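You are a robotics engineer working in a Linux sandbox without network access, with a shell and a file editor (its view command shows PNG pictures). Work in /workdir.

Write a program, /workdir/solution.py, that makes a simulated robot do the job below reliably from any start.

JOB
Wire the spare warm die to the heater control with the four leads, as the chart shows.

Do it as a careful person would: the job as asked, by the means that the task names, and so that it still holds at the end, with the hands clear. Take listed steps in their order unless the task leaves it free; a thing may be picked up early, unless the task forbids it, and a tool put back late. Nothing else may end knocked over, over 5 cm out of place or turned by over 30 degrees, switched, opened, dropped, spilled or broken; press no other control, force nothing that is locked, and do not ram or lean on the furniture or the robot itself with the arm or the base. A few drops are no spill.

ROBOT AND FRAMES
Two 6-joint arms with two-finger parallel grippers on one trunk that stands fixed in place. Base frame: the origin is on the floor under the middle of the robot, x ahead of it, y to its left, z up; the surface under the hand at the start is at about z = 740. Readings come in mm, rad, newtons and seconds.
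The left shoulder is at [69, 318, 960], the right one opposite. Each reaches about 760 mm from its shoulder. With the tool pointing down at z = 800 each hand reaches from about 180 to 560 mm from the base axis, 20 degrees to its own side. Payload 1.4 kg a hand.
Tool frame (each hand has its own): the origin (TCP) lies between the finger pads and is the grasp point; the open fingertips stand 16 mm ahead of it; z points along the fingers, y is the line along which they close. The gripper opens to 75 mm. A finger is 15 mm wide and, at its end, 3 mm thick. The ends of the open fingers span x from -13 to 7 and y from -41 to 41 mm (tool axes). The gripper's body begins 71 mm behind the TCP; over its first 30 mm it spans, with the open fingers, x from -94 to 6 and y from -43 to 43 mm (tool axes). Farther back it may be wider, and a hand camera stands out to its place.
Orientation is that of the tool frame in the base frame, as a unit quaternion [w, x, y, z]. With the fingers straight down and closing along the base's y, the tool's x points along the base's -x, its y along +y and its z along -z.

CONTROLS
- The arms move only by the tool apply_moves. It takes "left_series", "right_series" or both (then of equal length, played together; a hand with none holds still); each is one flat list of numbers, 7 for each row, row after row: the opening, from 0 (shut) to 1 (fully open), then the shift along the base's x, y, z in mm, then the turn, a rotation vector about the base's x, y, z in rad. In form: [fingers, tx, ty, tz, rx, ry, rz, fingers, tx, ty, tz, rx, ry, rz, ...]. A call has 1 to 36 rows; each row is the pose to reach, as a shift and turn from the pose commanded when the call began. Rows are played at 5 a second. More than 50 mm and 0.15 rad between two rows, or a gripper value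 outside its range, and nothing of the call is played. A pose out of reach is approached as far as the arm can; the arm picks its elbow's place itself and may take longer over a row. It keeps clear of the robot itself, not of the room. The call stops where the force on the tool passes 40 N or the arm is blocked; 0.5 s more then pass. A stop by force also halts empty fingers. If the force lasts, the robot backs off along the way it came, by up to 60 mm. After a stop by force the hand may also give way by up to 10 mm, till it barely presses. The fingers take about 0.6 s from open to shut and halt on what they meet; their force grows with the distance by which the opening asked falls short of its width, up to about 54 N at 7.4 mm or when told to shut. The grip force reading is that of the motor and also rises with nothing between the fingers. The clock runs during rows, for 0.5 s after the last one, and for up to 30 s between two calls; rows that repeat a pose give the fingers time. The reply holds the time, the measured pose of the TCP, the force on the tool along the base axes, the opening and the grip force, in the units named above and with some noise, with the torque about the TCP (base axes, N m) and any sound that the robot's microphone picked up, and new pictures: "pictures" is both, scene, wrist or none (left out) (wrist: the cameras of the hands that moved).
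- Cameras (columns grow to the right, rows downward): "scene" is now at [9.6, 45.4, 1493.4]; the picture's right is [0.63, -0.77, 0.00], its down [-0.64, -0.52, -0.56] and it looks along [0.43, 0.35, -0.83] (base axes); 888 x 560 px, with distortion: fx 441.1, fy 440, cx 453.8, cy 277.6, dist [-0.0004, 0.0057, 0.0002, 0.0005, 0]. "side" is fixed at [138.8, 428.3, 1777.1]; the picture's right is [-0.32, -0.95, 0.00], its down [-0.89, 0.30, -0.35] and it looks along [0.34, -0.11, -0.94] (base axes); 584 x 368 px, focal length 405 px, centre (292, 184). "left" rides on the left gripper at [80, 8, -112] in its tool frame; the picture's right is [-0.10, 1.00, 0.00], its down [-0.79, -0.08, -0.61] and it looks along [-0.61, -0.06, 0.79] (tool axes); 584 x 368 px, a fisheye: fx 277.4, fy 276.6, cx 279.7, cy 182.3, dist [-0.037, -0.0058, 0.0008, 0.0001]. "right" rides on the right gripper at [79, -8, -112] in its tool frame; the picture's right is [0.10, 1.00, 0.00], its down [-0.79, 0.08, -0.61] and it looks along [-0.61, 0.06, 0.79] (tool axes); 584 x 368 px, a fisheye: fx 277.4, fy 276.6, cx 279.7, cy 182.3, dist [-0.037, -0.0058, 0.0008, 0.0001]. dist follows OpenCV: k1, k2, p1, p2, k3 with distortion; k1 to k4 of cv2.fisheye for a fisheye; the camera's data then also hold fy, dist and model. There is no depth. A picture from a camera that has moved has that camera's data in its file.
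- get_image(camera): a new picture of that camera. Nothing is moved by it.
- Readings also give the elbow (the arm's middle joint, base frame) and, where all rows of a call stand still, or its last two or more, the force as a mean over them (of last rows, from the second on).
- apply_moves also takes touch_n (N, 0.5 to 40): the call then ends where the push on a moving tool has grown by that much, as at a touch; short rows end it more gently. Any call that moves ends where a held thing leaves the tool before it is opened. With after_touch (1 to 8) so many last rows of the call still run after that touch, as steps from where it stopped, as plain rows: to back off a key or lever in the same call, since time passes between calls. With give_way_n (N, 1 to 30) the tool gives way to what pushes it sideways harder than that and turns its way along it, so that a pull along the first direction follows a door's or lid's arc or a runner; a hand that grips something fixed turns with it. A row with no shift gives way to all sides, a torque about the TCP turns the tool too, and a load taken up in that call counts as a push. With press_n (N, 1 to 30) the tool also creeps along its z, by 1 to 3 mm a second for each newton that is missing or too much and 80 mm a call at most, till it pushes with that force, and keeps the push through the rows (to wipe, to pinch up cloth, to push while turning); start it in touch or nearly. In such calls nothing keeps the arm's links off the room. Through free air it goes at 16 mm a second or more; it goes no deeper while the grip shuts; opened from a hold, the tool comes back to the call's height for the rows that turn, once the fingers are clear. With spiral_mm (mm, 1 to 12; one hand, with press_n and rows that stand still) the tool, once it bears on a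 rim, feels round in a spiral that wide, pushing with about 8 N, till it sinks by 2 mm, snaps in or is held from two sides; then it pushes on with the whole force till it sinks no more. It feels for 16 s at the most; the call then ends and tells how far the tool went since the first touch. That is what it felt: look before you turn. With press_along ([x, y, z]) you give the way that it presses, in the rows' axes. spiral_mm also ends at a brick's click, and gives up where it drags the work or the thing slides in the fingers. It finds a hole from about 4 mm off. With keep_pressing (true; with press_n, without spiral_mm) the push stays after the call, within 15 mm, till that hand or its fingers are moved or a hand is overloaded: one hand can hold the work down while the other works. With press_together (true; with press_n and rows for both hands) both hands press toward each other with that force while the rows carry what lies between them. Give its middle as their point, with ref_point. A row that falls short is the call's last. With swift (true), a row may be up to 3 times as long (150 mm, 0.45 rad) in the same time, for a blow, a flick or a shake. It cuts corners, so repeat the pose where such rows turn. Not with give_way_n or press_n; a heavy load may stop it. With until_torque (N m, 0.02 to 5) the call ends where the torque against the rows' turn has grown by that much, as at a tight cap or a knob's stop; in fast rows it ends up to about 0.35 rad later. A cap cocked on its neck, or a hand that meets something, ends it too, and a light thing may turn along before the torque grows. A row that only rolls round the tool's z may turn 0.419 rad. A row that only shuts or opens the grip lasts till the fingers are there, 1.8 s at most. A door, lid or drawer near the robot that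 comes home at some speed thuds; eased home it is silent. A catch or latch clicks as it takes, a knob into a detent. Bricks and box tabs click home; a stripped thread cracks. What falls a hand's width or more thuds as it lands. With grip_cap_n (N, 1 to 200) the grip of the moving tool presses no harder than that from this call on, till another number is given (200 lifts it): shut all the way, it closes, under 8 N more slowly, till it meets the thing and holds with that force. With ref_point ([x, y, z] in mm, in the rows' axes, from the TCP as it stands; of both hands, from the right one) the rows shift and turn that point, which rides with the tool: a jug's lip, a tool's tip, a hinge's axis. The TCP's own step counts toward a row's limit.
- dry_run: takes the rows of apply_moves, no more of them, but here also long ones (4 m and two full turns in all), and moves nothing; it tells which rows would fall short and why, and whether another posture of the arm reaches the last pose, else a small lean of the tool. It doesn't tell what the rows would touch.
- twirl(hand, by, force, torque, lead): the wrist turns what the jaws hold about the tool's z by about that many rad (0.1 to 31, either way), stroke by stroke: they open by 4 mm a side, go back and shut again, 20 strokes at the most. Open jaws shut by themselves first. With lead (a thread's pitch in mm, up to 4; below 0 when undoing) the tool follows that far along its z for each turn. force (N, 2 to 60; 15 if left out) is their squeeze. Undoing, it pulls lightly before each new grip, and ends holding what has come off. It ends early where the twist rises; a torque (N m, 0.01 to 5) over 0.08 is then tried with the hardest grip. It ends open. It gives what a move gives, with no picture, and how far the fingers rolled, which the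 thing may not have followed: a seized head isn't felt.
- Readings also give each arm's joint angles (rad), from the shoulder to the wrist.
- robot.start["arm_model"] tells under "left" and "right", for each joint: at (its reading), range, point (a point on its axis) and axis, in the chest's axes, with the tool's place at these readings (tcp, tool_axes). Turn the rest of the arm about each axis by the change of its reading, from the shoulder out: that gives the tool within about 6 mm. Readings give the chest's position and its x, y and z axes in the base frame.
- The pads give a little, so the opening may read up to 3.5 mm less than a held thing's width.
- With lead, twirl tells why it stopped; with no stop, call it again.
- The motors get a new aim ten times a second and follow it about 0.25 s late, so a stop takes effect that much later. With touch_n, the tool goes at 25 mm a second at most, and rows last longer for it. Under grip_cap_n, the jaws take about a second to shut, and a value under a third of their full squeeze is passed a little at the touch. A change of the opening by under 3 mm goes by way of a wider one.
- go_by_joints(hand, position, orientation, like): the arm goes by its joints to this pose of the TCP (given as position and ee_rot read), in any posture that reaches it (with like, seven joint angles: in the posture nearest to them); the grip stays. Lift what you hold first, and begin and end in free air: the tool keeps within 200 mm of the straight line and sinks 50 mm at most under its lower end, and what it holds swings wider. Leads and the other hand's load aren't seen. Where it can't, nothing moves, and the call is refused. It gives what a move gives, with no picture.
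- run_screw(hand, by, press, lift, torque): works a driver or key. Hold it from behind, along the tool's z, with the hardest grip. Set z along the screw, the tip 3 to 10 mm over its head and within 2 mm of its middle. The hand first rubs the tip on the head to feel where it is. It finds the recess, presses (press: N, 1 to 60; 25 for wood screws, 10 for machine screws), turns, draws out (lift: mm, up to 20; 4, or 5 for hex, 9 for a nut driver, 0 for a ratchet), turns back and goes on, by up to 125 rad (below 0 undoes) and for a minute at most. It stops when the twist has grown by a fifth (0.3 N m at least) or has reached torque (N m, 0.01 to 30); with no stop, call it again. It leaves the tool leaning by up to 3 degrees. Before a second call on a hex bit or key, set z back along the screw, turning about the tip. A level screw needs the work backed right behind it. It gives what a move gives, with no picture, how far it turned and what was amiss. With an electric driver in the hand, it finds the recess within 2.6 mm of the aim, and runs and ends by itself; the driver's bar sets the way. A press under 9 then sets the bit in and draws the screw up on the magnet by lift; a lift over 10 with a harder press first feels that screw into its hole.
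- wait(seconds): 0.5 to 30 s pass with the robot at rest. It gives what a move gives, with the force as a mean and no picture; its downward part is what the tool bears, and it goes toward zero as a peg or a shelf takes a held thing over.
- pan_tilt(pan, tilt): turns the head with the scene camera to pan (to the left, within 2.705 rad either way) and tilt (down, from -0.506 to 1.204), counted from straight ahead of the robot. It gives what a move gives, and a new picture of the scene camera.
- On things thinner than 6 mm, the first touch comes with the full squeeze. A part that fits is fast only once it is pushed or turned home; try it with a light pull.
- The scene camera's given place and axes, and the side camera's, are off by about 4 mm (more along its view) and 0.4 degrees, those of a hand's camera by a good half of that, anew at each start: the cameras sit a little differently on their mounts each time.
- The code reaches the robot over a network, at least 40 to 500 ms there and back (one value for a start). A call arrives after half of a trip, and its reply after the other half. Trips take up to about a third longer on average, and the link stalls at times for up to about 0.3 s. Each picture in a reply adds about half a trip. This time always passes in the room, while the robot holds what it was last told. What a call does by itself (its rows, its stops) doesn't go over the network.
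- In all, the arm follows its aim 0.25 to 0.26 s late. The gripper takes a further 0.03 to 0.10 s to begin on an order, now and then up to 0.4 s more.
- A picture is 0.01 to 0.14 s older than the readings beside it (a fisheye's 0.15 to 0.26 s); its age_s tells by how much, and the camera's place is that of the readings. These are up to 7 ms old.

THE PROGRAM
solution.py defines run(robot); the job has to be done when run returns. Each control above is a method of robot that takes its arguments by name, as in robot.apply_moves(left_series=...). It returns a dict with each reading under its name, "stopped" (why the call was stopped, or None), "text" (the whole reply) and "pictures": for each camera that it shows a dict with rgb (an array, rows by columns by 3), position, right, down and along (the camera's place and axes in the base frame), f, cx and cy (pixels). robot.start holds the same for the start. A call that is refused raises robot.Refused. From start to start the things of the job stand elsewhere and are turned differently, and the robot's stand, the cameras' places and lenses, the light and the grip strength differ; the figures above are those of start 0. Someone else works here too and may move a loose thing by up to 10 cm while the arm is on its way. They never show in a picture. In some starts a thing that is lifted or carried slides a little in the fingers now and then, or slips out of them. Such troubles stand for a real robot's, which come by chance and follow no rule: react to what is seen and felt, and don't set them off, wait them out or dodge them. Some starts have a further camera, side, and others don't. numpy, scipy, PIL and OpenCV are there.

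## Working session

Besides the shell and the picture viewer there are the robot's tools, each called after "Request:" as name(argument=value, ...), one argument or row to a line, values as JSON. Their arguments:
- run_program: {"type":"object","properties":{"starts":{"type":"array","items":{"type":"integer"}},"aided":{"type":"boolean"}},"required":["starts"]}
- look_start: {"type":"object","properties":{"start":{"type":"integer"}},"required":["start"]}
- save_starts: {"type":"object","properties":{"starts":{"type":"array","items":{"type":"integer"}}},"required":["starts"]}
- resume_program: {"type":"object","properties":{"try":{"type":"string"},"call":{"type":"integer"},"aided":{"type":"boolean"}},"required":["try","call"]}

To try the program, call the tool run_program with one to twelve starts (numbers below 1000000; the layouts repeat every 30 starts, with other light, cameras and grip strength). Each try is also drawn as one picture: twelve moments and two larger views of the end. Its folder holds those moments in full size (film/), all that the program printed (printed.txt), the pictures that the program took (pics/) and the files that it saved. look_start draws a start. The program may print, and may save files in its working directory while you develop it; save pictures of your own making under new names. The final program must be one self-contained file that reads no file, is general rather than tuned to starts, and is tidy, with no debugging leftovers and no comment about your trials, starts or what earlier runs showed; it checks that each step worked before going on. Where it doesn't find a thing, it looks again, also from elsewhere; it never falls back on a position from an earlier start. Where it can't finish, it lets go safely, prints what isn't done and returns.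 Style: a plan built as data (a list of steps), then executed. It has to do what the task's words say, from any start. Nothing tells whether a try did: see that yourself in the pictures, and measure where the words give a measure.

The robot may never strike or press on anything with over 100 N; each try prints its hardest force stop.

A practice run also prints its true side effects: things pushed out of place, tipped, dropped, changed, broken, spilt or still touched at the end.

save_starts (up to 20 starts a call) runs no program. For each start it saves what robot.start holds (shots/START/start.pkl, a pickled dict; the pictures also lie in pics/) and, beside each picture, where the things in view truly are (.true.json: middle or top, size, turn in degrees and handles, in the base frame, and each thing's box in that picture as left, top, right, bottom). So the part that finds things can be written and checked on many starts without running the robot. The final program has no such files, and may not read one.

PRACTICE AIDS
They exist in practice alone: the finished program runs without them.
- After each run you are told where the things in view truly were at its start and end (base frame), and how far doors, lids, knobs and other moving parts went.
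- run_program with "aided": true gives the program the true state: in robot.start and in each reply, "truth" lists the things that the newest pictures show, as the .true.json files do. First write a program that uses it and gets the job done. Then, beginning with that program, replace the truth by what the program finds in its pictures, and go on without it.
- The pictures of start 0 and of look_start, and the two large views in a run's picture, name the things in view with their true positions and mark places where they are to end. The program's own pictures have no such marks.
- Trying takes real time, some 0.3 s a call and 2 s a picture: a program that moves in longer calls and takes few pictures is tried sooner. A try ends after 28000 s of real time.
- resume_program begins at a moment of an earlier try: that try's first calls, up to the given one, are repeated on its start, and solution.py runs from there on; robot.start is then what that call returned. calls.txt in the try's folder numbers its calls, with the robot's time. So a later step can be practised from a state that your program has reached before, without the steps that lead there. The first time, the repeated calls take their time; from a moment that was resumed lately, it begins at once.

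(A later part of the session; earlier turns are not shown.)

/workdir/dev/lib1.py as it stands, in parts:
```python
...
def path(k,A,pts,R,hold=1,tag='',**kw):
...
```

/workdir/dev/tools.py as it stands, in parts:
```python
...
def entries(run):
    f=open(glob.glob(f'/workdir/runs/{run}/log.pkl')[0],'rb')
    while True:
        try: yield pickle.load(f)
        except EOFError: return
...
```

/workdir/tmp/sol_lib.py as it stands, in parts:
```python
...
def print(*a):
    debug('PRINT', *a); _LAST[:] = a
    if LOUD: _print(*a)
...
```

Request:
resume_program(
  try="044_start241",
  call=880,
  aided=true,
)

```text
start 241: the program ran to its end; ended at 1828 s after 175 calls; force stops 0; side effects: none; picture: runs/047_start241/film.png
truly, at the start (base frame, mm): red lead middle [402.0, 376.0, 744.0]; red plug middle [346.0, 606.0, 747.0], turned 122.0 degrees; red plug middle [445.0, 142.0, 747.0], turned -178.0 degrees; orange lead middle [321.0, 237.0, 743.0]; orange plug middle [294.0, 475.0, 747.0], turned 124.0 degrees; orange plug middle [351.0, -1.0, 747.0], turned -122.0 degrees; green lead middle [518.0, 255.0, 744.0]; green plug middle [475.0, 505.0, 747.0], turned -93.0 degrees; green plug middle [593.0, 19.0, 747.0], turned -126.0 degrees; blue lead middle [415.0, 415.0, 745.0]; blue plug middle [424.0, 662.0, 747.0], turned 17.0 degrees; blue plug middle [381.0, 171.0, 747.0], turned -101.0 degrees
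truly, at the end (base frame, mm): red lead middle [431.0, 351.0, 759.0]; red plug middle [524.0, 519.0, 785.0], turned 98.0 degrees; red plug middle [522.0, 187.0, 784.0], turned 114.0 degrees; orange lead middle [409.0, 360.0, 761.0]; orange plug middle [524.0, 471.0, 785.0], turned 133.0 degrees; orange plug middle [525.0, 284.0, 785.0], turned -174.0 degrees; green lead middle [425.0, 262.0, 760.0]; green plug middle [535.0, 424.0, 785.0], turned -126.0 degrees; green plug middle [535.0, 140.0, 785.0], turned -141.0 degrees; blue lead middle [413.0, 303.0, 763.0]; blue plug middle [535.0, 376.0, 785.0], turned -92.0 degrees; blue plug middle [535.0, 236.0, 785.0], turned -90.0 degrees
{'A', 'H2', 'H1', 'C', 'B', 'D', 'T1', 'T2'} {'T1'} calls 175 cpu 32
```

```bash
cd /workdir; for r in 045 046 047; do python3 dev/sum.py $r | sed 's/[0-9]*:risk[0-9]* //g' | cut -c1-900; done; grep -E "push|refit|REGRIP" runs/047_start241/debug.txt | cut -c1-110 | head -70; rm -f tmp/a.png; python3 dev/maps.py 046_start256 0 400 4 -a
```

```text
045_start286 0:<<044_start286 1500.5>> 1:P o>H2 * 36:<<{'T2', 'H2', 'A', 'H1', 'T1', 'D', 'B', 'C'} set()>>

046_start256 0:<<044_start256 396.5>> 1:P b>T2 rr rr 4:<<the robot's own body is in the way>> 4:M b 24:P b>T2 rr rr 27:<<the robot's own body is in the way>> 27:P b>B * 85:C b 92:<<the blue lead is not properly in the fingers>> 99:C b 107:<<the blue lead is not properly in the fingers>> 115:C b 159:<<Could not blue: it is put off>> 159:M b 204:C b 228:P b>T2 280:<<the blue plug sticks in T2>> * 304:<<{'T1', 'B', 'T2', 'D'} set()>>

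047_start241 0:<<044_start241 1525.6>> 1:P b>B 17:<<the blue plug does not sit well in the fingers>> 28:C b 52:<<the blue lead is not where it was>> 57:C b 77:P b>B 131:NOFRONTS * 175:<<{'A', 'H2', 'H1', 'C', 'B', 'D', 'T1', 'T2'} {'T1'}>>

[8]      refit [-1.5 -0.2 -0.9] hold [-11.2   0.2  10. ] 0.78
[17]      refit [-4.7  0.9 -1.6] hold [-6.6 -0.7 11.6] 0.64
[85]      refit [-5.4  0.5  0.8] hold [-7.8 -0.5 11. ] 0.9
[98]      refit [-4.4  0.5 -2. ] hold [-3.5 -0.9 13. ] 0.55
[101]       push 0 [-29.9   0.4  -0.2] [ 0.5 -0.4] ([509.0, 236.0, 789.0], 83)
[102]       push 0 [-27.3   0.2  -0.9] [ 0.3 -0.3] ([511.0, 236.0, 789.0], 83)
[103]       push 0 [-25.2   0.2  -0.9] [0.1 0.2] ([513.0, 236.0, 789.0], 83)
[104]       push 0 [-24.8   0.2  -1. ] [-0.   0.8] ([514.0, 236.0, 789.0], 83)
[105]       push 3 [-24.6   0.4  -1. ] [-0.1  1.3] ([514.0, 236.0, 789.0], 83)
[106]       push 6 [-24.2   0.7  -1.1] [-0.4  1.9] ([514.0, 236.0, 789.0], 83)
[107]       push 9 [-24.3   0.9  -1.6] [-0.8  2.6] ([515.0, 236.0, 789.0], 83)
[108]       push 12 [-23.7   0.9  -1.8] [-1.3  3.5] ([515.0, 236.0, 789.0], 82)
[109]       push 15 [-23.6  -0.1  -0.6] [-1.8  4.6] ([515.0, 236.0, 789.0], 82)
[110]       push 0 [-23.1  -0.2  -0.3] [0. 0.] ([515.0, 236.0, 789.0], 83)
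[111]       push 0 [-23.4  -0.2  -0.5] [0. 0.] ([515.0, 236.0, 788.0], 84)
[112]       push -3 [-23.7  -1.8  -0.1] [0. 0.] ([515.0, 236.0, 788.0], 84)
[113]       push -6 [-28.6  -2.2  -0.7] [0. 0.] ([511.0, 236.0, 788.0], 84)
[114]       push -3.0 [-55.9   1.8 -17.8] [0. 0.] ([483.0, 239.0, 773.0], 79)
[115]      refit [1.  0.3 4.3] hold [-4.5 -1.2  8.7] 0.9
[118]       push 0 [-29.4   0.6   1.4] [-0.9 -0.4] ([508.0, 235.0, 789.0], 83)
[119]       push 0 [-24.3  -0.4   1.1] [-1.2 -1.2] ([513.0, 236.0, 788.0], 83)
[120]       push 0 [-23.    0.4   0.9] [-1.  -1.9] ([514.0, 236.0, 789.0], 83)
[121]       push 3 [-22.5   1.4   1.3] [-1.2 -2.4] ([514.0, 236.0, 789.0], 82)
[122]       push 6 [-22.3   1.9   0.6] [-2.1 -3.2] ([515.0, 236.0, 789.0], 82)
[123]       push 9 [-22.1   1.9   0.2] [-3.2 -3.5] ([515.0, 236.0, 789.0], 83)
[124]       push 12 [-21.5   2.5  -0. ] [-4.4 -3.7] ([516.0, 236.0, 789.0], 83)
[125]       push 15 [-20.7   2.7  -0.3] [-4.4 -3.7] ([517.0, 236.0, 789.0], 83)
[126]       push 0 [-20.7   1.    1. ] [0. 0.] ([517.0, 236.0, 789.0], 83)
[127]       push 0 [-20.7   1.2   1. ] [0. 0.] ([516.0, 236.0, 788.0], 84)
[128]       push -3 [-20.9   0.3   1.5] [0. 0.] ([516.0, 236.0, 788.0], 84)
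[129]       push -6 [-22.2  -0.8   1. ] [0. 0.] ([516.0, 236.0, 788.0], 84)
[130]       push -9 [-89.9   8.4 -40.1] [0. 0.] ([448.0, 245.0, 754.0], 70)
[131]      refit [ 3.  -0.3 -2.1] hold [-7.4 -1.  10.8] 0.95
[134]       push 0 [-30.6  -0.4  -0.4] [ 0.4 -0.8] ([505.0, 234.0, 783.0], 83)
[135]       push 0 [-30.6  -0.3  -2.8] [ 0.6 -0.6] ([505.0, 234.0, 782.0], 83)
[136]       push 3 [-30.7   0.2  -3.2] [0.8 1.1] ([505.0, 234.0, 782.0], 83)
[137]       push 6 [-30.3   0.4  -2.4] [0.7 3.1] ([505.0, 234.0, 782.0], 82)
[138]       push 0 [-30.5   2.4  -1.9] [0. 0.] ([505.0, 236.0, 782.0], 83)
[139]       push 0 [-34.1   1.9  -0.6] [0. 0.] ([502.0, 237.0, 783.0], 84)
[140]       push -0.0 [-37.9   1.1   0.5] [0. 0.] ([498.0, 238.0, 783.0], 84)
[141]       push -0.0 [-41.8   2.   -1.3] [0. 0.] ([494.0, 238.0, 782.0], 84)
[142]      refit [-0.6  0.1  0.5] hold [-6.9 -1.1 10.3] 0.85
[145]       push 0 [-28.6   0.1  -0. ] [-0.2 -2.5] ([507.0, 237.0, 787.0], 84)
[146]       push 0 [-28.4   0.1  -0.2] [-0.3 -2.5] ([507.0, 236.0, 787.0], 83)
[147]       push 3 [-28.    0.   -0.3] [-0.3 -2.4] ([507.0, 236.0, 787.0], 83)
[148]       push 6 [-23.8  -1.    2.1] [-0.3 -2.2] ([511.0, 236.0, 789.0], 84)
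[149]       push 6 [-20.2   0.1   1.2] [ 0.3 -3.5] ([515.0, 236.0, 788.0], 84)
[150]       push 6 [-20.2  -0.1   1. ] [ 0.3 -3.5] ([515.0, 236.0, 789.0], 83)
[151]       push 9 [-19.7   0.2   0.6] [ 0.3 -3.5] ([515.0, 236.0, 789.0], 83)
[152]       push 12 [-19.4   0.3   0.2] [ 0.3 -3.5] ([516.0, 236.0, 789.0], 83)
[153]       push 15 [-18.9  -0.8   1.1] [ 0.3 -3.5] ([516.0, 236.0, 789.0], 83)
[154]       push 0 [-18.6  -1.3   1.5] [0. 0.] ([516.0, 236.0, 788.0], 83)
[154]      REGRIP 4.0
[156]       push 0 [-11.7  -1.3   3.6] [0. 0.] ([515.0, 236.0, 784.0], 91)
[158]       push 6 [-5.8  0.6  2.1] [0. 0.] ([522.0, 236.0, 784.0], 92)
[159]       push 4 [-3.9  0.1  2.3] [0. 0.] ([523.0, 236.0, 785.0], 90)
[160]       push 4 [-3.4  0.4  2.1] [0. 0.] ([524.0, 236.0, 785.0], 90)
[161]       push 7 [-3.   0.5  1.7] [0. 0.] ([525.0, 236.0, 785.0], 90)
[162]       push 10 [-0.2  0.7  1.8] [0. 0.] ([528.0, 236.0, 785.0], 90)
[163]       push 10 [3.5 0.8 1.6] [0. 0.] ([531.0, 236.0, 785.0], 91)
[164]       push 10 [3.7 0.8 1.6] [0. 0.] ([531.0, 236.0, 785.0], 91)
[165]       push 13 [ 6.8 -0.8  2.8] [0. 0.] ([535.0, 236.0, 785.0], 91)
[166]       push 15 [ 6.8 -1.2  2.9] [0. 0.] ([535.0, 236.0, 784.0], 91)
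[167]       push 0 [ 7.2 -2.2  3.1] [0. 0.] ([535.0, 236.0, 785.0], 91)
```

View /workdir/tmp/a.png

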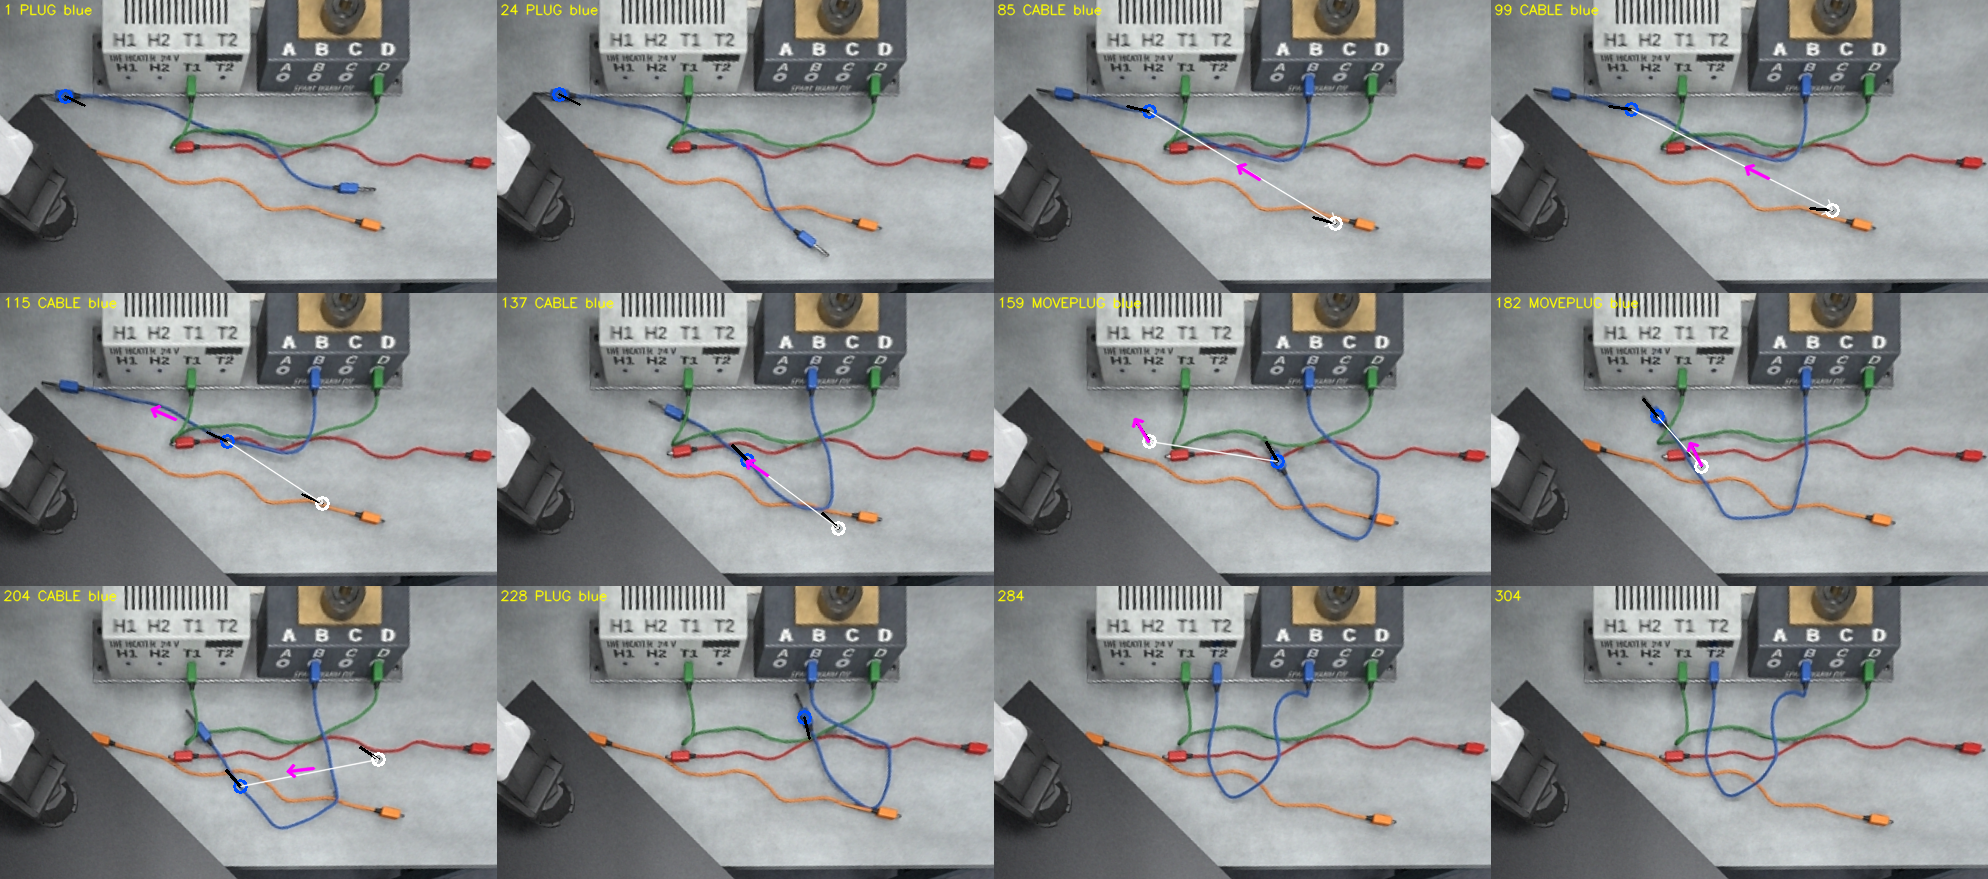

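```bash
cd /workdir; grep -E "PLUG|CABLE|refused|PRINT" runs/046_start256/debug.txt | sed 's/array//g' | cut -c1-230; grep -n "def can_follow" -A22 src/f_arm.py; python3 - <<'E'
import sys; sys.path.insert(0,'dev')
from tools import *
for n,t,d in entries('046_start256'):
    if t=='dry_run' and n in (2,3,4,25,26,27): print(n,d[1]['text'][:420].replace('\n',' | '))
    if n>28: break
E
```

```text
[0] PRINT 044_start256 396.5
[1]   PLUG blue [ -5. 295.  88.] -> T2 style 37 -13 -24  (1.66, 0.0)
[2] route refused 20
[3] route refused 35
[4] route refused 55
[4] PRINT Setback: the robot's own body is in the way
[4]   MOVEPLUG blue [-154. -160.  -95.] -> [-230.  -90. -110.] expect [-230.  -91. -110.] [ -5. 277.  88.] style 15 0 0  (0.09, 8.57, [1, 495]) plugs [([-154., -160.,  -95.]), ([ -5., 295.,  88.])]
[24]   PLUG blue [ -3. 299.  88.] -> T2 style 37 -13 -24  (2.74, 1.2)
[25] route refused 20
[26] route refused 35
[27] route refused 55
[27] PRINT Setback: the robot's own body is in the way
[27]   PLUG blue [-235.  -97. -125.] -> B style 37 0 0  (0.0, 0.0)
[85]   CABLE blue [-30. 150.  76.] -> [-210. -150.   76.] expect [-139.  -29.   60.] style 15 23 180  (2.76, 4.14, [140]) plugs [([ -2., 287.,  82.])]
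[92] PRINT Setback: the blue lead is not properly in the fingers
[99]   CABLE blue [-26. 174.  83.] -> [-190. -150.   83.] expect [-138.  -47.   63.] style 0 23 180  (3.13, 3.75, [116]) plugs [([ -2., 287.,  79.])]
[107] PRINT Setback: the blue lead is not properly in the fingers
[115]   CABLE blue [-90.  33.  66.] -> [-190. -120.   66.] expect [-54. 117.  66.] style 0 0 180  (1.85, 5.97, [274]) plugs [([ -1., 289.,  82.])]
[137]   CABLE blue [-120.   -4.   45.] -> [-230. -150.   45.] expect [-145.  -36.   54.] style 0 0 180  (1.01, 3.89, [142]) plugs [([-43., 115.,  64.])]
[159] PRINT Could not blue: it is put off
[159]   MOVEPLUG blue [-121.  -57.   31.] -> [-90. 150.  31.] expect [-89. 151.  31.] style 0 0 180 HIGH (1.19, 3.02, [1]) plugs [([-121.,  -57.,   31.])]
[182]   MOVEPLUG blue [-49. 131.  40.] -> [-130.   60.   25.] expect [-129.   61.   25.] style 0 23 180  (1.92, 4.3, [1]) plugs [([-49., 131.,  40.])]
[204]   CABLE blue [-174.   12.   40.] -> [-130. -210.   55.] expect [-145. -105.   95.] style 15 0 180  (0.81, 5.98, [107]) plugs [([-86.,  72.,  31.])]
[228]   PLUG blue [-62. -96.  25.] -> T2 style 37 0 -12  (0.24, 0.0)
[280] PRINT Setback: the blue plug sticks in T2
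[304] PRINT {'T1', 'B', 'T2', 'D'} set()
131:    def can_follow(self, route):
132-        """Whether the robot's own body lets the hand go through these true poses."""
133-        return "short" not in self.robot.dry_run(**self.series(self.order(route)))["text"]
134-
135-    def view(self, reply=None):
136-        """What the hand's camera sees, from its true pose."""
137-        pictures = reply["pictures"] if reply and self.side in reply["pictures"] else self.robot.get_image(camera=self.side)["pictures"]
138-        view = View(pictures[self.side])
139-        view.reading, view.mount = self.reading, inverse(self.reading) @ view.pose
140-        view.pose = self.tool @ view.mount @ small_pose(self.errors[9:])
141-        return view
142-
143-    def sweep(self, begin, end):
144-        """Poses from about begin to about end, with all joints turning evenly and within their ranges."""
145-        first, last = (np.clip(self.read_joints(tool), *(JOINT_RANGES + (0.06, -0.06)).T) for tool in (begin, end))
146-        count = min(int(np.abs(last - first).max() / 0.1) + 2, 30)
147-        return self.corrected(self.tool_at(np.linspace(first, last, count)), self.errors)
148-
149-
2 left hand would fall short: row 17 (row 17: the arm would meet the robot's body; short by 35.0 mm and 0.0 rad; no clear posture reaches the last pose from here; it does with the tool turned by [-0.244, -0.087, -0.052] rad about the base axes)
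3 left hand would fall short: row 18 (row 18: the arm would meet the robot's body; short by 38.0 mm and 0.0 rad; no clear posture reaches the last pose from here; it does with the tool turned by [-0.244, -0.087, -0.052] rad about the base axes)
4 left hand would fall short: row 18 (row 18: the arm would meet the robot's body; short by 38.0 mm and 0.0 rad; no clear posture reaches the last pose from here; it does with the tool turned by [-0.244, -0.087, -0.052] rad about the base axes)
25 left hand would fall short: row 17 (row 17: the arm would meet the robot's body; short by 38.0 mm and 0.0 rad; no clear posture reaches the last pose from here; it does with the tool turned by [-0.244, -0.087, -0.052] rad about the base axes)
26 left hand would fall short: row 18 (row 18: the arm would meet the robot's body; short by 41.0 mm and 0.0 rad; no clear posture reaches the last pose from here; it does with the tool turned by [-0.244, -0.087, -0.052] rad about the base axes)
27 left hand would fall short: row 18 (row 18: the arm would meet the robot's body; short by 41.0 mm and 0.0 rad; no clear posture reaches the last pose from here; it does with the tool turned by [-0.244, -0.087, -0.052] rad about the base axes)
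```

```bash
cd /workdir; cp -r src tmp/src_v10; cat dev/final.sh; dev/final.sh; wc -l solution.py; grep -nE "debug|SPY|truth|open\(|#D|\.info|expected\b|pickle" solution.py; python3 -m pyflakes solution.py 2>&1 | head; awk 'length>160' solution.py | wc -l; cp solution.py tmp/final_v10.py; python3 - <<'E'
import importlib.util,sys
sp=importlib.util.spec_from_file_location('s','/workdir/solution.py'); m=importlib.util.module_from_spec(sp); sp.loader.exec_module(m); print(m.run)
E
grep -nE '#|"""' solution.py | grep -iE "start|trial|run |earlier|showed|layout|tried" | cut -c1-170
```

```text
#!/bin/bash
# final.sh [out]: build the clean program
cd /workdir; out=${1:-solution.py}
cat src/*.py | grep -v '#D$' | python3 -c "
import sys,re
s=sys.stdin.read(); s=re.sub(r'\n{4,}','\n\n\n',s); print(s.rstrip('\n'))" > $out
python3 -m py_compile $out && echo built $out $(wc -l < $out) lines; grep -n 'debug\|SPY\|describe\|true_plug\|_local(\|truth\|\.info\|expected\b' $out
built solution.py 1825 lines
262:    """For each landmark, how well it matches at each shift within reach of its expected place."""
1825 solution.py
262:    """For each landmark, how well it matches at each shift within reach of its expected place."""
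python3.13: No module named pyflakes
0
<function run at 0x7fab80f114e0>
972:        self.tried = []  # where leads were gripped
1088:        """What speaks against a grip because other cable lies where the fingers come down, or on the pin; and earlier tries there."""
1791:    """Both ends of each lead, the one nearest to the boxes first. What is put off is tried again after each lead, and in later rounds."""
```

Request:
run_program(
  starts=[312,313,314,315,316,317,318,319,320,321,322,323],
  aided=false,
)

```text
start 312: the program ran to its end; ended at 760 s after 362 calls; force stops 0; side effects: none; picture: runs/048_start312/film.png
truly, at the start (base frame, mm): red lead middle [460.0, 202.0, 744.0]; red plug middle [525.0, 433.0, 747.0], turned 64.0 degrees; red plug middle [394.0, -28.0, 747.0], turned -135.0 degrees; orange lead middle [311.0, 245.0, 743.0]; orange plug middle [340.0, 483.0, 747.0], turned 110.0 degrees; orange plug middle [283.0, 7.0, 747.0], turned -136.0 degrees; green lead middle [483.0, 365.0, 743.0]; green plug middle [466.0, 615.0, 747.0], turned 83.0 degrees; green plug middle [499.0, 116.0, 747.0], turned -82.0 degrees; blue lead middle [422.0, 434.0, 743.0]; blue plug middle [431.0, 684.0, 747.0], turned 66.0 degrees; blue plug middle [410.0, 185.0, 747.0], turned -74.0 degrees
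truly, at the end (base frame, mm): red lead middle [434.0, 353.0, 762.0]; red plug middle [525.0, 520.0, 785.0], turned 71.0 degrees; red plug middle [524.0, 188.0, 785.0], turned 174.0 degrees; orange lead middle [405.0, 378.0, 761.0]; orange plug middle [524.0, 471.0, 785.0], turned -126.0 degrees; orange plug middle [525.0, 284.0, 784.0], turned 178.0 degrees; green lead middle [429.0, 304.0, 761.0]; green plug middle [535.0, 424.0, 785.0], turned -109.0 degrees; green plug middle [535.0, 140.0, 785.0], turned 102.0 degrees; blue lead middle [400.0, 306.0, 760.0]; blue plug middle [535.0, 376.0, 785.0], turned -157.0 degrees; blue plug middle [535.0, 236.0, 785.0], turned 131.0 degrees
All four leads are plugged in as the chart shows.

start 313: the program ran to its end; ended at 758 s after 418 calls; force stops 0; side effects: none; picture: runs/048_start313/film.png
truly, at the start (base frame, mm): red lead middle [437.0, 281.0, 743.0]; red plug middle [438.0, 521.0, 747.0], turned 128.0 degrees; red plug middle [438.0, 41.0, 747.0], turned -137.0 degrees; orange lead middle [314.0, 273.0, 743.0]; orange plug middle [338.0, 511.0, 747.0], turned 111.0 degrees; orange plug middle [291.0, 34.0, 747.0], turned -135.0 degrees; green lead middle [494.0, 444.0, 743.0]; green plug middle [472.0, 693.0, 747.0], turned 83.0 degrees; green plug middle [515.0, 195.0, 747.0], turned -80.0 degrees; blue lead middle [370.0, 368.0, 743.0]; blue plug middle [355.0, 618.0, 747.0], turned 71.0 degrees; blue plug middle [383.0, 119.0, 747.0], turned -68.0 degrees
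truly, at the end (base frame, mm): red lead middle [434.0, 351.0, 759.0]; red plug middle [525.0, 520.0, 785.0], turned 131.0 degrees; red plug middle [525.0, 188.0, 785.0], turned -32.0 degrees; orange lead middle [405.0, 379.0, 762.0]; orange plug middle [525.0, 472.0, 784.0], turned 147.0 degrees; orange plug middle [525.0, 284.0, 785.0], turned 166.0 degrees; green lead middle [427.0, 291.0, 763.0]; green plug middle [535.0, 424.0, 785.0], turned -112.0 degrees; green plug middle [535.0, 140.0, 785.0], turned 91.0 degrees; blue lead middle [400.0, 307.0, 761.0]; blue plug middle [535.0, 376.0, 785.0], turned -175.0 degrees; blue plug middle [535.0, 236.0, 785.0], turned 125.0 degrees
All four leads are plugged in as the chart shows.

start 314: the program ran to its end; ended at 640 s after 344 calls; force stops 0; side effects: none; picture: runs/048_start314/film.png
truly, at the start (base frame, mm): red lead middle [491.0, 264.0, 743.0]; red plug middle [458.0, 501.0, 747.0], turned 158.0 degrees; red plug middle [526.0, 26.0, 747.0], turned -130.0 degrees; orange lead middle [311.0, 310.0, 743.0]; orange plug middle [298.0, 549.0, 747.0], turned 120.0 degrees; orange plug middle [326.0, 71.0, 747.0], turned -126.0 degrees; green lead middle [499.0, 427.0, 744.0]; green plug middle [532.0, 673.0, 747.0], turned 90.0 degrees; green plug middle [464.0, 180.0, 747.0], turned -117.0 degrees; blue lead middle [384.0, 394.0, 743.0]; blue plug middle [365.0, 644.0, 747.0], turned 72.0 degrees; blue plug middle [402.0, 145.0, 747.0], turned -67.0 degrees
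truly, at the end (base frame, mm): red lead middle [433.0, 349.0, 762.0]; red plug middle [525.0, 520.0, 784.0], turned 157.0 degrees; red plug middle [525.0, 188.0, 784.0], turned -160.0 degrees; orange lead middle [407.0, 372.0, 760.0]; orange plug middle [525.0, 472.0, 785.0], turned 146.0 degrees; orange plug middle [524.0, 285.0, 785.0], turned 105.0 degrees; green lead middle [422.0, 300.0, 767.0]; green plug middle [535.0, 424.0, 785.0], turned 110.0 degrees; green plug middle [535.0, 140.0, 785.0], turned -90.0 degrees; blue lead middle [401.0, 321.0, 767.0]; blue plug middle [535.0, 376.0, 785.0], turned -165.0 degrees; blue plug middle [535.0, 236.0, 785.0], turned 151.0 degrees
All four leads are plugged in as the chart shows.

start 315: the program ran to its end; ended at 1363 s after 827 calls; force stops 2, the hardest at 40 N; side effects: none; picture: runs/048_start315/film.png
truly, at the start (base frame, mm): red lead middle [341.0, 284.0, 746.0]; red plug middle [236.0, 496.0, 747.0], turned 148.0 degrees; red plug middle [477.0, 81.0, 747.0], turned 125.0 degrees; orange lead middle [398.0, 112.0, 743.0]; orange plug middle [197.0, 242.0, 747.0], turned 169.0 degrees; orange plug middle [599.0, -17.0, 747.0], turned -63.0 degrees; green lead middle [346.0, 286.0, 743.0]; green plug middle [158.0, 450.0, 747.0], turned 129.0 degrees; green plug middle [534.0, 121.0, 747.0], turned -38.0 degrees; blue lead middle [380.0, 170.0, 744.0]; blue plug middle [220.0, 363.0, 747.0], turned 98.0 degrees; blue plug middle [533.0, -28.0, 747.0], turned -51.0 degrees; wiring chart middle [687.0, 336.0, 903.0], turned -54.0 degrees
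truly, at the end (base frame, mm): red lead middle [335.0, 210.0, 768.0]; red plug middle [286.0, 385.0, 785.0], turned -45.0 degrees; red plug middle [520.0, 151.0, 785.0], turned -24.0 degrees; orange lead middle [356.0, 188.0, 763.0]; orange plug middle [320.0, 351.0, 785.0], turned -43.0 degrees; orange plug middle [453.0, 218.0, 785.0], turned -109.0 degrees; green lead middle [387.0, 136.0, 758.0]; green plug middle [361.0, 324.0, 785.0], turned -95.0 degrees; green plug middle [562.0, 124.0, 785.0], turned -63.0 degrees; blue lead middle [406.0, 152.0, 762.0]; blue plug middle [394.0, 290.0, 785.0], turned -64.0 degrees; blue plug middle [494.0, 192.0, 785.0], turned 146.0 degrees
Setback: there is no room for the hand at the red lead
Setback: there is no room for the hand at the red lead
Could not plug in the red lead: it is put off
Could not plug in the red lead: it is put off
Could not plug in the orange lead: it is put off
Could not plug in the orange lead: it is put off
Setback: the orange plug does not sit well in the fingers
Could not plug in the orange lead: it is put off
Setback: the orange plug does not sit well in the fingers
All four leads are plugged in as the chart shows.

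start 316: the program ran to its end; ended at 1381 s after 722 calls; force stops 0; side effects: none; picture: runs/048_start316/film.png
truly, at the start (base frame, mm): red lead middle [460.0, 100.0, 743.0]; red plug middle [308.0, 285.0, 747.0], turned 167.0 degrees; red plug middle [614.0, -83.0, 747.0], turned -97.0 degrees; orange lead middle [298.0, 181.0, 743.0]; orange plug middle [179.0, 389.0, 747.0], turned 147.0 degrees; orange plug middle [418.0, -27.0, 747.0], turned -99.0 degrees; green lead middle [320.0, 340.0, 743.0]; green plug middle [207.0, 562.0, 747.0], turned -106.0 degrees; green plug middle [477.0, 141.0, 747.0], turned 155.0 degrees; blue lead middle [454.0, 200.0, 743.0]; blue plug middle [279.0, 382.0, 747.0], turned -49.0 degrees; blue plug middle [610.0, 8.0, 747.0], turned 144.0 degrees; wiring chart middle [629.0, 394.0, 903.0], turned -44.0 degrees
truly, at the end (base frame, mm): red lead middle [356.0, 212.0, 765.0]; red plug middle [286.0, 385.0, 785.0], turned -42.0 degrees; red plug middle [521.0, 150.0, 785.0], turned -48.0 degrees; orange lead middle [285.0, 257.0, 767.0]; orange plug middle [320.0, 351.0, 785.0], turned 43.0 degrees; orange plug middle [453.0, 218.0, 785.0], turned -58.0 degrees; green lead middle [380.0, 199.0, 764.0]; green plug middle [361.0, 324.0, 785.0], turned -170.0 degrees; green plug middle [562.0, 124.0, 785.0], turned -1.0 degrees; blue lead middle [390.0, 165.0, 772.0]; blue plug middle [395.0, 291.0, 785.0], turned -113.0 degrees; blue plug middle [494.0, 192.0, 785.0], turned -16.0 degrees
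Could not plug in the blue lead: it is put off
Setback: there is no room for the hand at the red lead
Could not plug in the red lead: it is put off
All four leads are plugged in as the chart shows.

start 317: the program ran to its end; ended at 774 s after 407 calls; force stops 0; side effects: none; picture: runs/048_start317/film.png
truly, at the start (base frame, mm): red lead middle [476.0, 221.0, 743.0]; red plug middle [473.0, 460.0, 747.0], turned -105.0 degrees; red plug middle [493.0, -19.0, 747.0], turned 111.0 degrees; orange lead middle [381.0, 228.0, 743.0]; orange plug middle [334.0, 463.0, 747.0], turned 128.0 degrees; orange plug middle [430.0, -7.0, 747.0], turned -118.0 degrees; green lead middle [522.0, 480.0, 743.0]; green plug middle [586.0, 722.0, 747.0], turned -178.0 degrees; green plug middle [490.0, 231.0, 747.0], turned -92.0 degrees; blue lead middle [466.0, 361.0, 746.0]; blue plug middle [439.0, 611.0, 747.0], turned 41.0 degrees; blue plug middle [512.0, 116.0, 747.0], turned -81.0 degrees
truly, at the end (base frame, mm): red lead middle [434.0, 340.0, 763.0]; red plug middle [525.0, 520.0, 785.0], turned 128.0 degrees; red plug middle [525.0, 188.0, 785.0], turned 120.0 degrees; orange lead middle [406.0, 379.0, 760.0]; orange plug middle [525.0, 472.0, 784.0], turned 151.0 degrees; orange plug middle [525.0, 284.0, 784.0], turned -169.0 degrees; green lead middle [422.0, 281.0, 762.0]; green plug middle [535.0, 424.0, 785.0], turned -102.0 degrees; green plug middle [535.0, 140.0, 785.0], turned 109.0 degrees; blue lead middle [422.0, 290.0, 766.0]; blue plug middle [535.0, 376.0, 785.0], turned -125.0 degrees; blue plug middle [535.0, 236.0, 785.0], turned 104.0 degrees
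All four leads are plugged in as the chart shows.

start 318: the program ran to its end; ended at 780 s after 378 calls; force stops 0; side effects: none; picture: runs/048_start318/film.png
truly, at the start (base frame, mm): red lead middle [433.0, 260.0, 743.0]; red plug middle [436.0, 499.0, 747.0], turned 127.0 degrees; red plug middle [432.0, 20.0, 747.0], turned -137.0 degrees; orange lead middle [355.0, 293.0, 743.0]; orange plug middle [370.0, 532.0, 747.0], turned 113.0 degrees; orange plug middle [342.0, 54.0, 747.0], turned -132.0 degrees; green lead middle [518.0, 430.0, 744.0]; green plug middle [584.0, 670.0, 747.0], turned 122.0 degrees; green plug middle [499.0, 178.0, 747.0], turned 77.0 degrees; blue lead middle [469.0, 330.0, 743.0]; blue plug middle [440.0, 579.0, 747.0], turned 73.0 degrees; blue plug middle [496.0, 82.0, 747.0], turned -34.0 degrees
truly, at the end (base frame, mm): red lead middle [428.0, 358.0, 771.0]; red plug middle [525.0, 520.0, 785.0], turned 117.0 degrees; red plug middle [524.0, 189.0, 785.0], turned 105.0 degrees; orange lead middle [405.0, 379.0, 766.0]; orange plug middle [525.0, 472.0, 785.0], turned 138.0 degrees; orange plug middle [525.0, 284.0, 785.0], turned -143.0 degrees; green lead middle [419.0, 297.0, 763.0]; green plug middle [535.0, 424.0, 785.0], turned -117.0 degrees; green plug middle [535.0, 140.0, 785.0], turned -88.0 degrees; blue lead middle [412.0, 320.0, 767.0]; blue plug middle [535.0, 376.0, 785.0], turned -157.0 degrees; blue plug middle [535.0, 236.0, 785.0], turned -90.0 degrees
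All four leads are plugged in as the chart shows.

start 319: the program ran to its end; ended at 1043 s after 516 calls; force stops 0; side effects: none; picture: runs/048_start319/film.png
truly, at the start (base frame, mm): red lead middle [544.0, 41.0, 743.0]; red plug middle [367.0, 201.0, 747.0], turned 155.0 degrees; red plug middle [728.0, -111.0, 747.0], turned -57.0 degrees; orange lead middle [346.0, 50.0, 743.0]; orange plug middle [190.0, 232.0, 747.0], turned 158.0 degrees; orange plug middle [503.0, -131.0, 747.0], turned -88.0 degrees; green lead middle [507.0, 131.0, 745.0]; green plug middle [346.0, 317.0, 747.0], turned 118.0 degrees; green plug middle [649.0, -72.0, 747.0], turned -49.0 degrees; blue lead middle [406.0, 229.0, 743.0]; blue plug middle [221.0, 396.0, 747.0], turned 113.0 degrees; blue plug middle [589.0, 60.0, 747.0], turned -24.0 degrees; wiring chart middle [645.0, 397.0, 903.0], turned -51.0 degrees
truly, at the end (base frame, mm): red lead middle [411.0, 129.0, 770.0]; red plug middle [357.0, 314.0, 785.0], turned -46.0 degrees; red plug middle [591.0, 80.0, 785.0], turned 127.0 degrees; orange lead middle [371.0, 131.0, 764.0]; orange plug middle [391.0, 280.0, 785.0], turned -51.0 degrees; orange plug middle [524.0, 148.0, 785.0], turned -54.0 degrees; green lead middle [448.0, 77.0, 762.0]; green plug middle [432.0, 254.0, 785.0], turned -109.0 degrees; green plug middle [633.0, 53.0, 785.0], turned 136.0 degrees; blue lead middle [416.0, 80.0, 759.0]; blue plug middle [466.0, 220.0, 785.0], turned -71.0 degrees; blue plug middle [565.0, 121.0, 785.0], turned 146.0 degrees
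Setback: there is no room for the hand at the green lead
Setback: there is no room for the hand at the green lead
Setback: there is no room for the hand at the green lead
Could not plug in the green lead: it is put off
Setback: the red plug does not sit well in the fingers
All four leads are plugged in as the chart shows.

start 320: the program ran to its end; ended at 657 s after 382 calls; force stops 0; side effects: none; picture: runs/048_start320/film.png
truly, at the start (base frame, mm): red lead middle [499.0, 272.0, 746.0]; red plug middle [517.0, 513.0, 747.0], turned -164.0 degrees; red plug middle [509.0, 33.0, 747.0], turned -165.0 degrees; orange lead middle [413.0, 182.0, 743.0]; orange plug middle [362.0, 415.0, 748.0], turned 110.0 degrees; orange plug middle [446.0, -56.0, 747.0], turned -84.0 degrees; green lead middle [516.0, 404.0, 743.0]; green plug middle [535.0, 653.0, 747.0], turned 75.0 degrees; green plug middle [496.0, 155.0, 747.0], turned -88.0 degrees; blue lead middle [351.0, 272.0, 743.0]; blue plug middle [407.0, 516.0, 747.0], turned 57.0 degrees; blue plug middle [294.0, 29.0, 747.0], turned -84.0 degrees; wiring chart middle [757.0, 307.0, 903.0], turned -85.0 degrees
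truly, at the end (base frame, mm): red lead middle [435.0, 347.0, 758.0]; red plug middle [524.0, 520.0, 784.0], turned 161.0 degrees; red plug middle [525.0, 188.0, 785.0], turned 176.0 degrees; orange lead middle [407.0, 368.0, 760.0]; orange plug middle [525.0, 472.0, 785.0], turned -4.0 degrees; orange plug middle [525.0, 284.0, 784.0], turned 171.0 degrees; green lead middle [422.0, 292.0, 763.0]; green plug middle [535.0, 424.0, 785.0], turned -90.0 degrees; green plug middle [535.0, 140.0, 785.0], turned 135.0 degrees; blue lead middle [399.0, 308.0, 762.0]; blue plug middle [535.0, 376.0, 785.0], turned -156.0 degrees; blue plug middle [535.0, 236.0, 785.0], turned 169.0 degrees
All four leads are plugged in as the chart shows.

start 321: the program ran to its end; ended at 917 s after 425 calls; force stops 0; side effects: none; picture: runs/048_start321/film.png
truly, at the start (base frame, mm): red lead middle [433.0, 203.0, 743.0]; red plug middle [452.0, 441.0, 747.0], turned 124.0 degrees; red plug middle [416.0, -37.0, 747.0], turned -141.0 degrees; orange lead middle [340.0, 362.0, 743.0]; orange plug middle [323.0, 601.0, 747.0], turned 121.0 degrees; orange plug middle [360.0, 122.0, 747.0], turned -125.0 degrees; green lead middle [515.0, 268.0, 743.0]; green plug middle [508.0, 518.0, 747.0], turned 80.0 degrees; green plug middle [521.0, 18.0, 747.0], turned -83.0 degrees; blue lead middle [469.0, 364.0, 743.0]; blue plug middle [473.0, 614.0, 747.0], turned 67.0 degrees; blue plug middle [463.0, 114.0, 747.0], turned -72.0 degrees
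truly, at the end (base frame, mm): red lead middle [433.0, 348.0, 771.0]; red plug middle [525.0, 520.0, 785.0], turned 139.0 degrees; red plug middle [525.0, 188.0, 784.0], turned -175.0 degrees; orange lead middle [404.0, 377.0, 765.0]; orange plug middle [525.0, 472.0, 785.0], turned -174.0 degrees; orange plug middle [525.0, 284.0, 784.0], turned -169.0 degrees; green lead middle [419.0, 283.0, 762.0]; green plug middle [535.0, 424.0, 785.0], turned -102.0 degrees; green plug middle [535.0, 140.0, 785.0], turned 99.0 degrees; blue lead middle [409.0, 305.0, 765.0]; blue plug middle [535.0, 376.0, 785.0], turned 154.0 degrees; blue plug middle [535.0, 236.0, 785.0], turned -90.0 degrees
Setback: the green lead is not where it was
Setback: the green lead is not where it was
All four leads are plugged in as the chart shows.

start 322: the program ran to its end; ended at 862 s after 418 calls; force stops 0; side effects: none; picture: runs/048_start322/film.png
truly, at the start (base frame, mm): red lead middle [471.0, 252.0, 743.0]; red plug middle [519.0, 486.0, 747.0], turned 118.0 degrees; red plug middle [424.0, 16.0, 747.0], turned -148.0 degrees; orange lead middle [405.0, 354.0, 744.0]; orange plug middle [445.0, 587.0, 747.0], turned 167.0 degrees; orange plug middle [347.0, 122.0, 747.0], turned 170.0 degrees; green lead middle [502.0, 395.0, 744.0]; green plug middle [490.0, 645.0, 747.0], turned 126.0 degrees; green plug middle [527.0, 147.0, 747.0], turned -42.0 degrees; blue lead middle [382.0, 411.0, 743.0]; blue plug middle [363.0, 661.0, 747.0], turned 67.0 degrees; blue plug middle [400.0, 161.0, 747.0], turned 48.0 degrees
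truly, at the end (base frame, mm): red lead middle [434.0, 345.0, 762.0]; red plug middle [524.0, 520.0, 784.0], turned 145.0 degrees; red plug middle [525.0, 188.0, 785.0], turned -163.0 degrees; orange lead middle [406.0, 377.0, 759.0]; orange plug middle [524.0, 472.0, 784.0], turned 174.0 degrees; orange plug middle [525.0, 284.0, 785.0], turned 132.0 degrees; green lead middle [425.0, 291.0, 759.0]; green plug middle [535.0, 424.0, 785.0], turned -160.0 degrees; green plug middle [535.0, 140.0, 785.0], turned -164.0 degrees; blue lead middle [400.0, 305.0, 761.0]; blue plug middle [535.0, 376.0, 785.0], turned -147.0 degrees; blue plug middle [535.0, 236.0, 785.0], turned 145.0 degrees
All four leads are plugged in as the chart shows.

start 323: the program ran to its end; ended at 1253 s after 710 calls; force stops 0; side effects: none; picture: runs/048_start323/film.png
truly, at the start (base frame, mm): red lead middle [522.0, 250.0, 744.0]; red plug middle [528.0, 488.0, 747.0], turned 85.0 degrees; red plug middle [526.0, 11.0, 747.0], turned -162.0 degrees; orange lead middle [339.0, 371.0, 743.0]; orange plug middle [325.0, 610.0, 747.0], turned 120.0 degrees; orange plug middle [355.0, 131.0, 747.0], turned -125.0 degrees; green lead middle [507.0, 452.0, 744.0]; green plug middle [511.0, 701.0, 747.0], turned 56.0 degrees; green plug middle [503.0, 204.0, 747.0], turned -87.0 degrees; blue lead middle [458.0, 299.0, 743.0]; blue plug middle [430.0, 547.0, 747.0], turned 74.0 degrees; blue plug middle [485.0, 50.0, 747.0], turned -65.0 degrees
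truly, at the end (base frame, mm): red lead middle [434.0, 339.0, 771.0]; red plug middle [524.0, 519.0, 785.0], turned -114.0 degrees; red plug middle [524.0, 188.0, 784.0], turned -159.0 degrees; orange lead middle [404.0, 380.0, 767.0]; orange plug middle [525.0, 472.0, 785.0], turned 167.0 degrees; orange plug middle [525.0, 284.0, 785.0], turned 155.0 degrees; green lead middle [432.0, 296.0, 770.0]; green plug middle [535.0, 424.0, 785.0], turned -92.0 degrees; green plug middle [535.0, 140.0, 785.0], turned 90.0 degrees; blue lead middle [404.0, 298.0, 765.0]; blue plug middle [535.0, 376.0, 785.0], turned -109.0 degrees; blue plug middle [535.0, 236.0, 785.0], turned 152.0 degrees
Setback: the green lead is not where it was
Setback: the green lead is not where it was
Could not plug in the green lead: it is put off
Setback: the blue plug does not sit well in the fingers
Setback: the blue lead is not properly in the fingers
Setback: the green lead is not properly in the fingers
All four leads are plugged in as the chart shows.
```

```bash
cd /workdir; ls runs/048_start315 runs/048_start315/film; grep -iE "force|stop" runs/048_start315/calls.txt | head; grep -iE "stop" runs/048_start315/printed.txt | head; sed -n 100,104p runs/048_start315/calls.txt
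```

```text
runs/048_start315:
calls.txt
film
film.png
pics
printed.txt
solution.py

runs/048_start315/film:
00_0s.png
01_74s.png
02_145s.png
03_217s.png
04_402s.png
05_551s.png
06_688s.png
07_809s.png
08_1036s.png
09_1138s.png
10_1269s.png
11_1363s.png
100 165.3 s apply_moves
101 166.3 s apply_moves
102 167.3 s apply_moves
103 168.7 s apply_moves
104 169.9 s apply_moves
```

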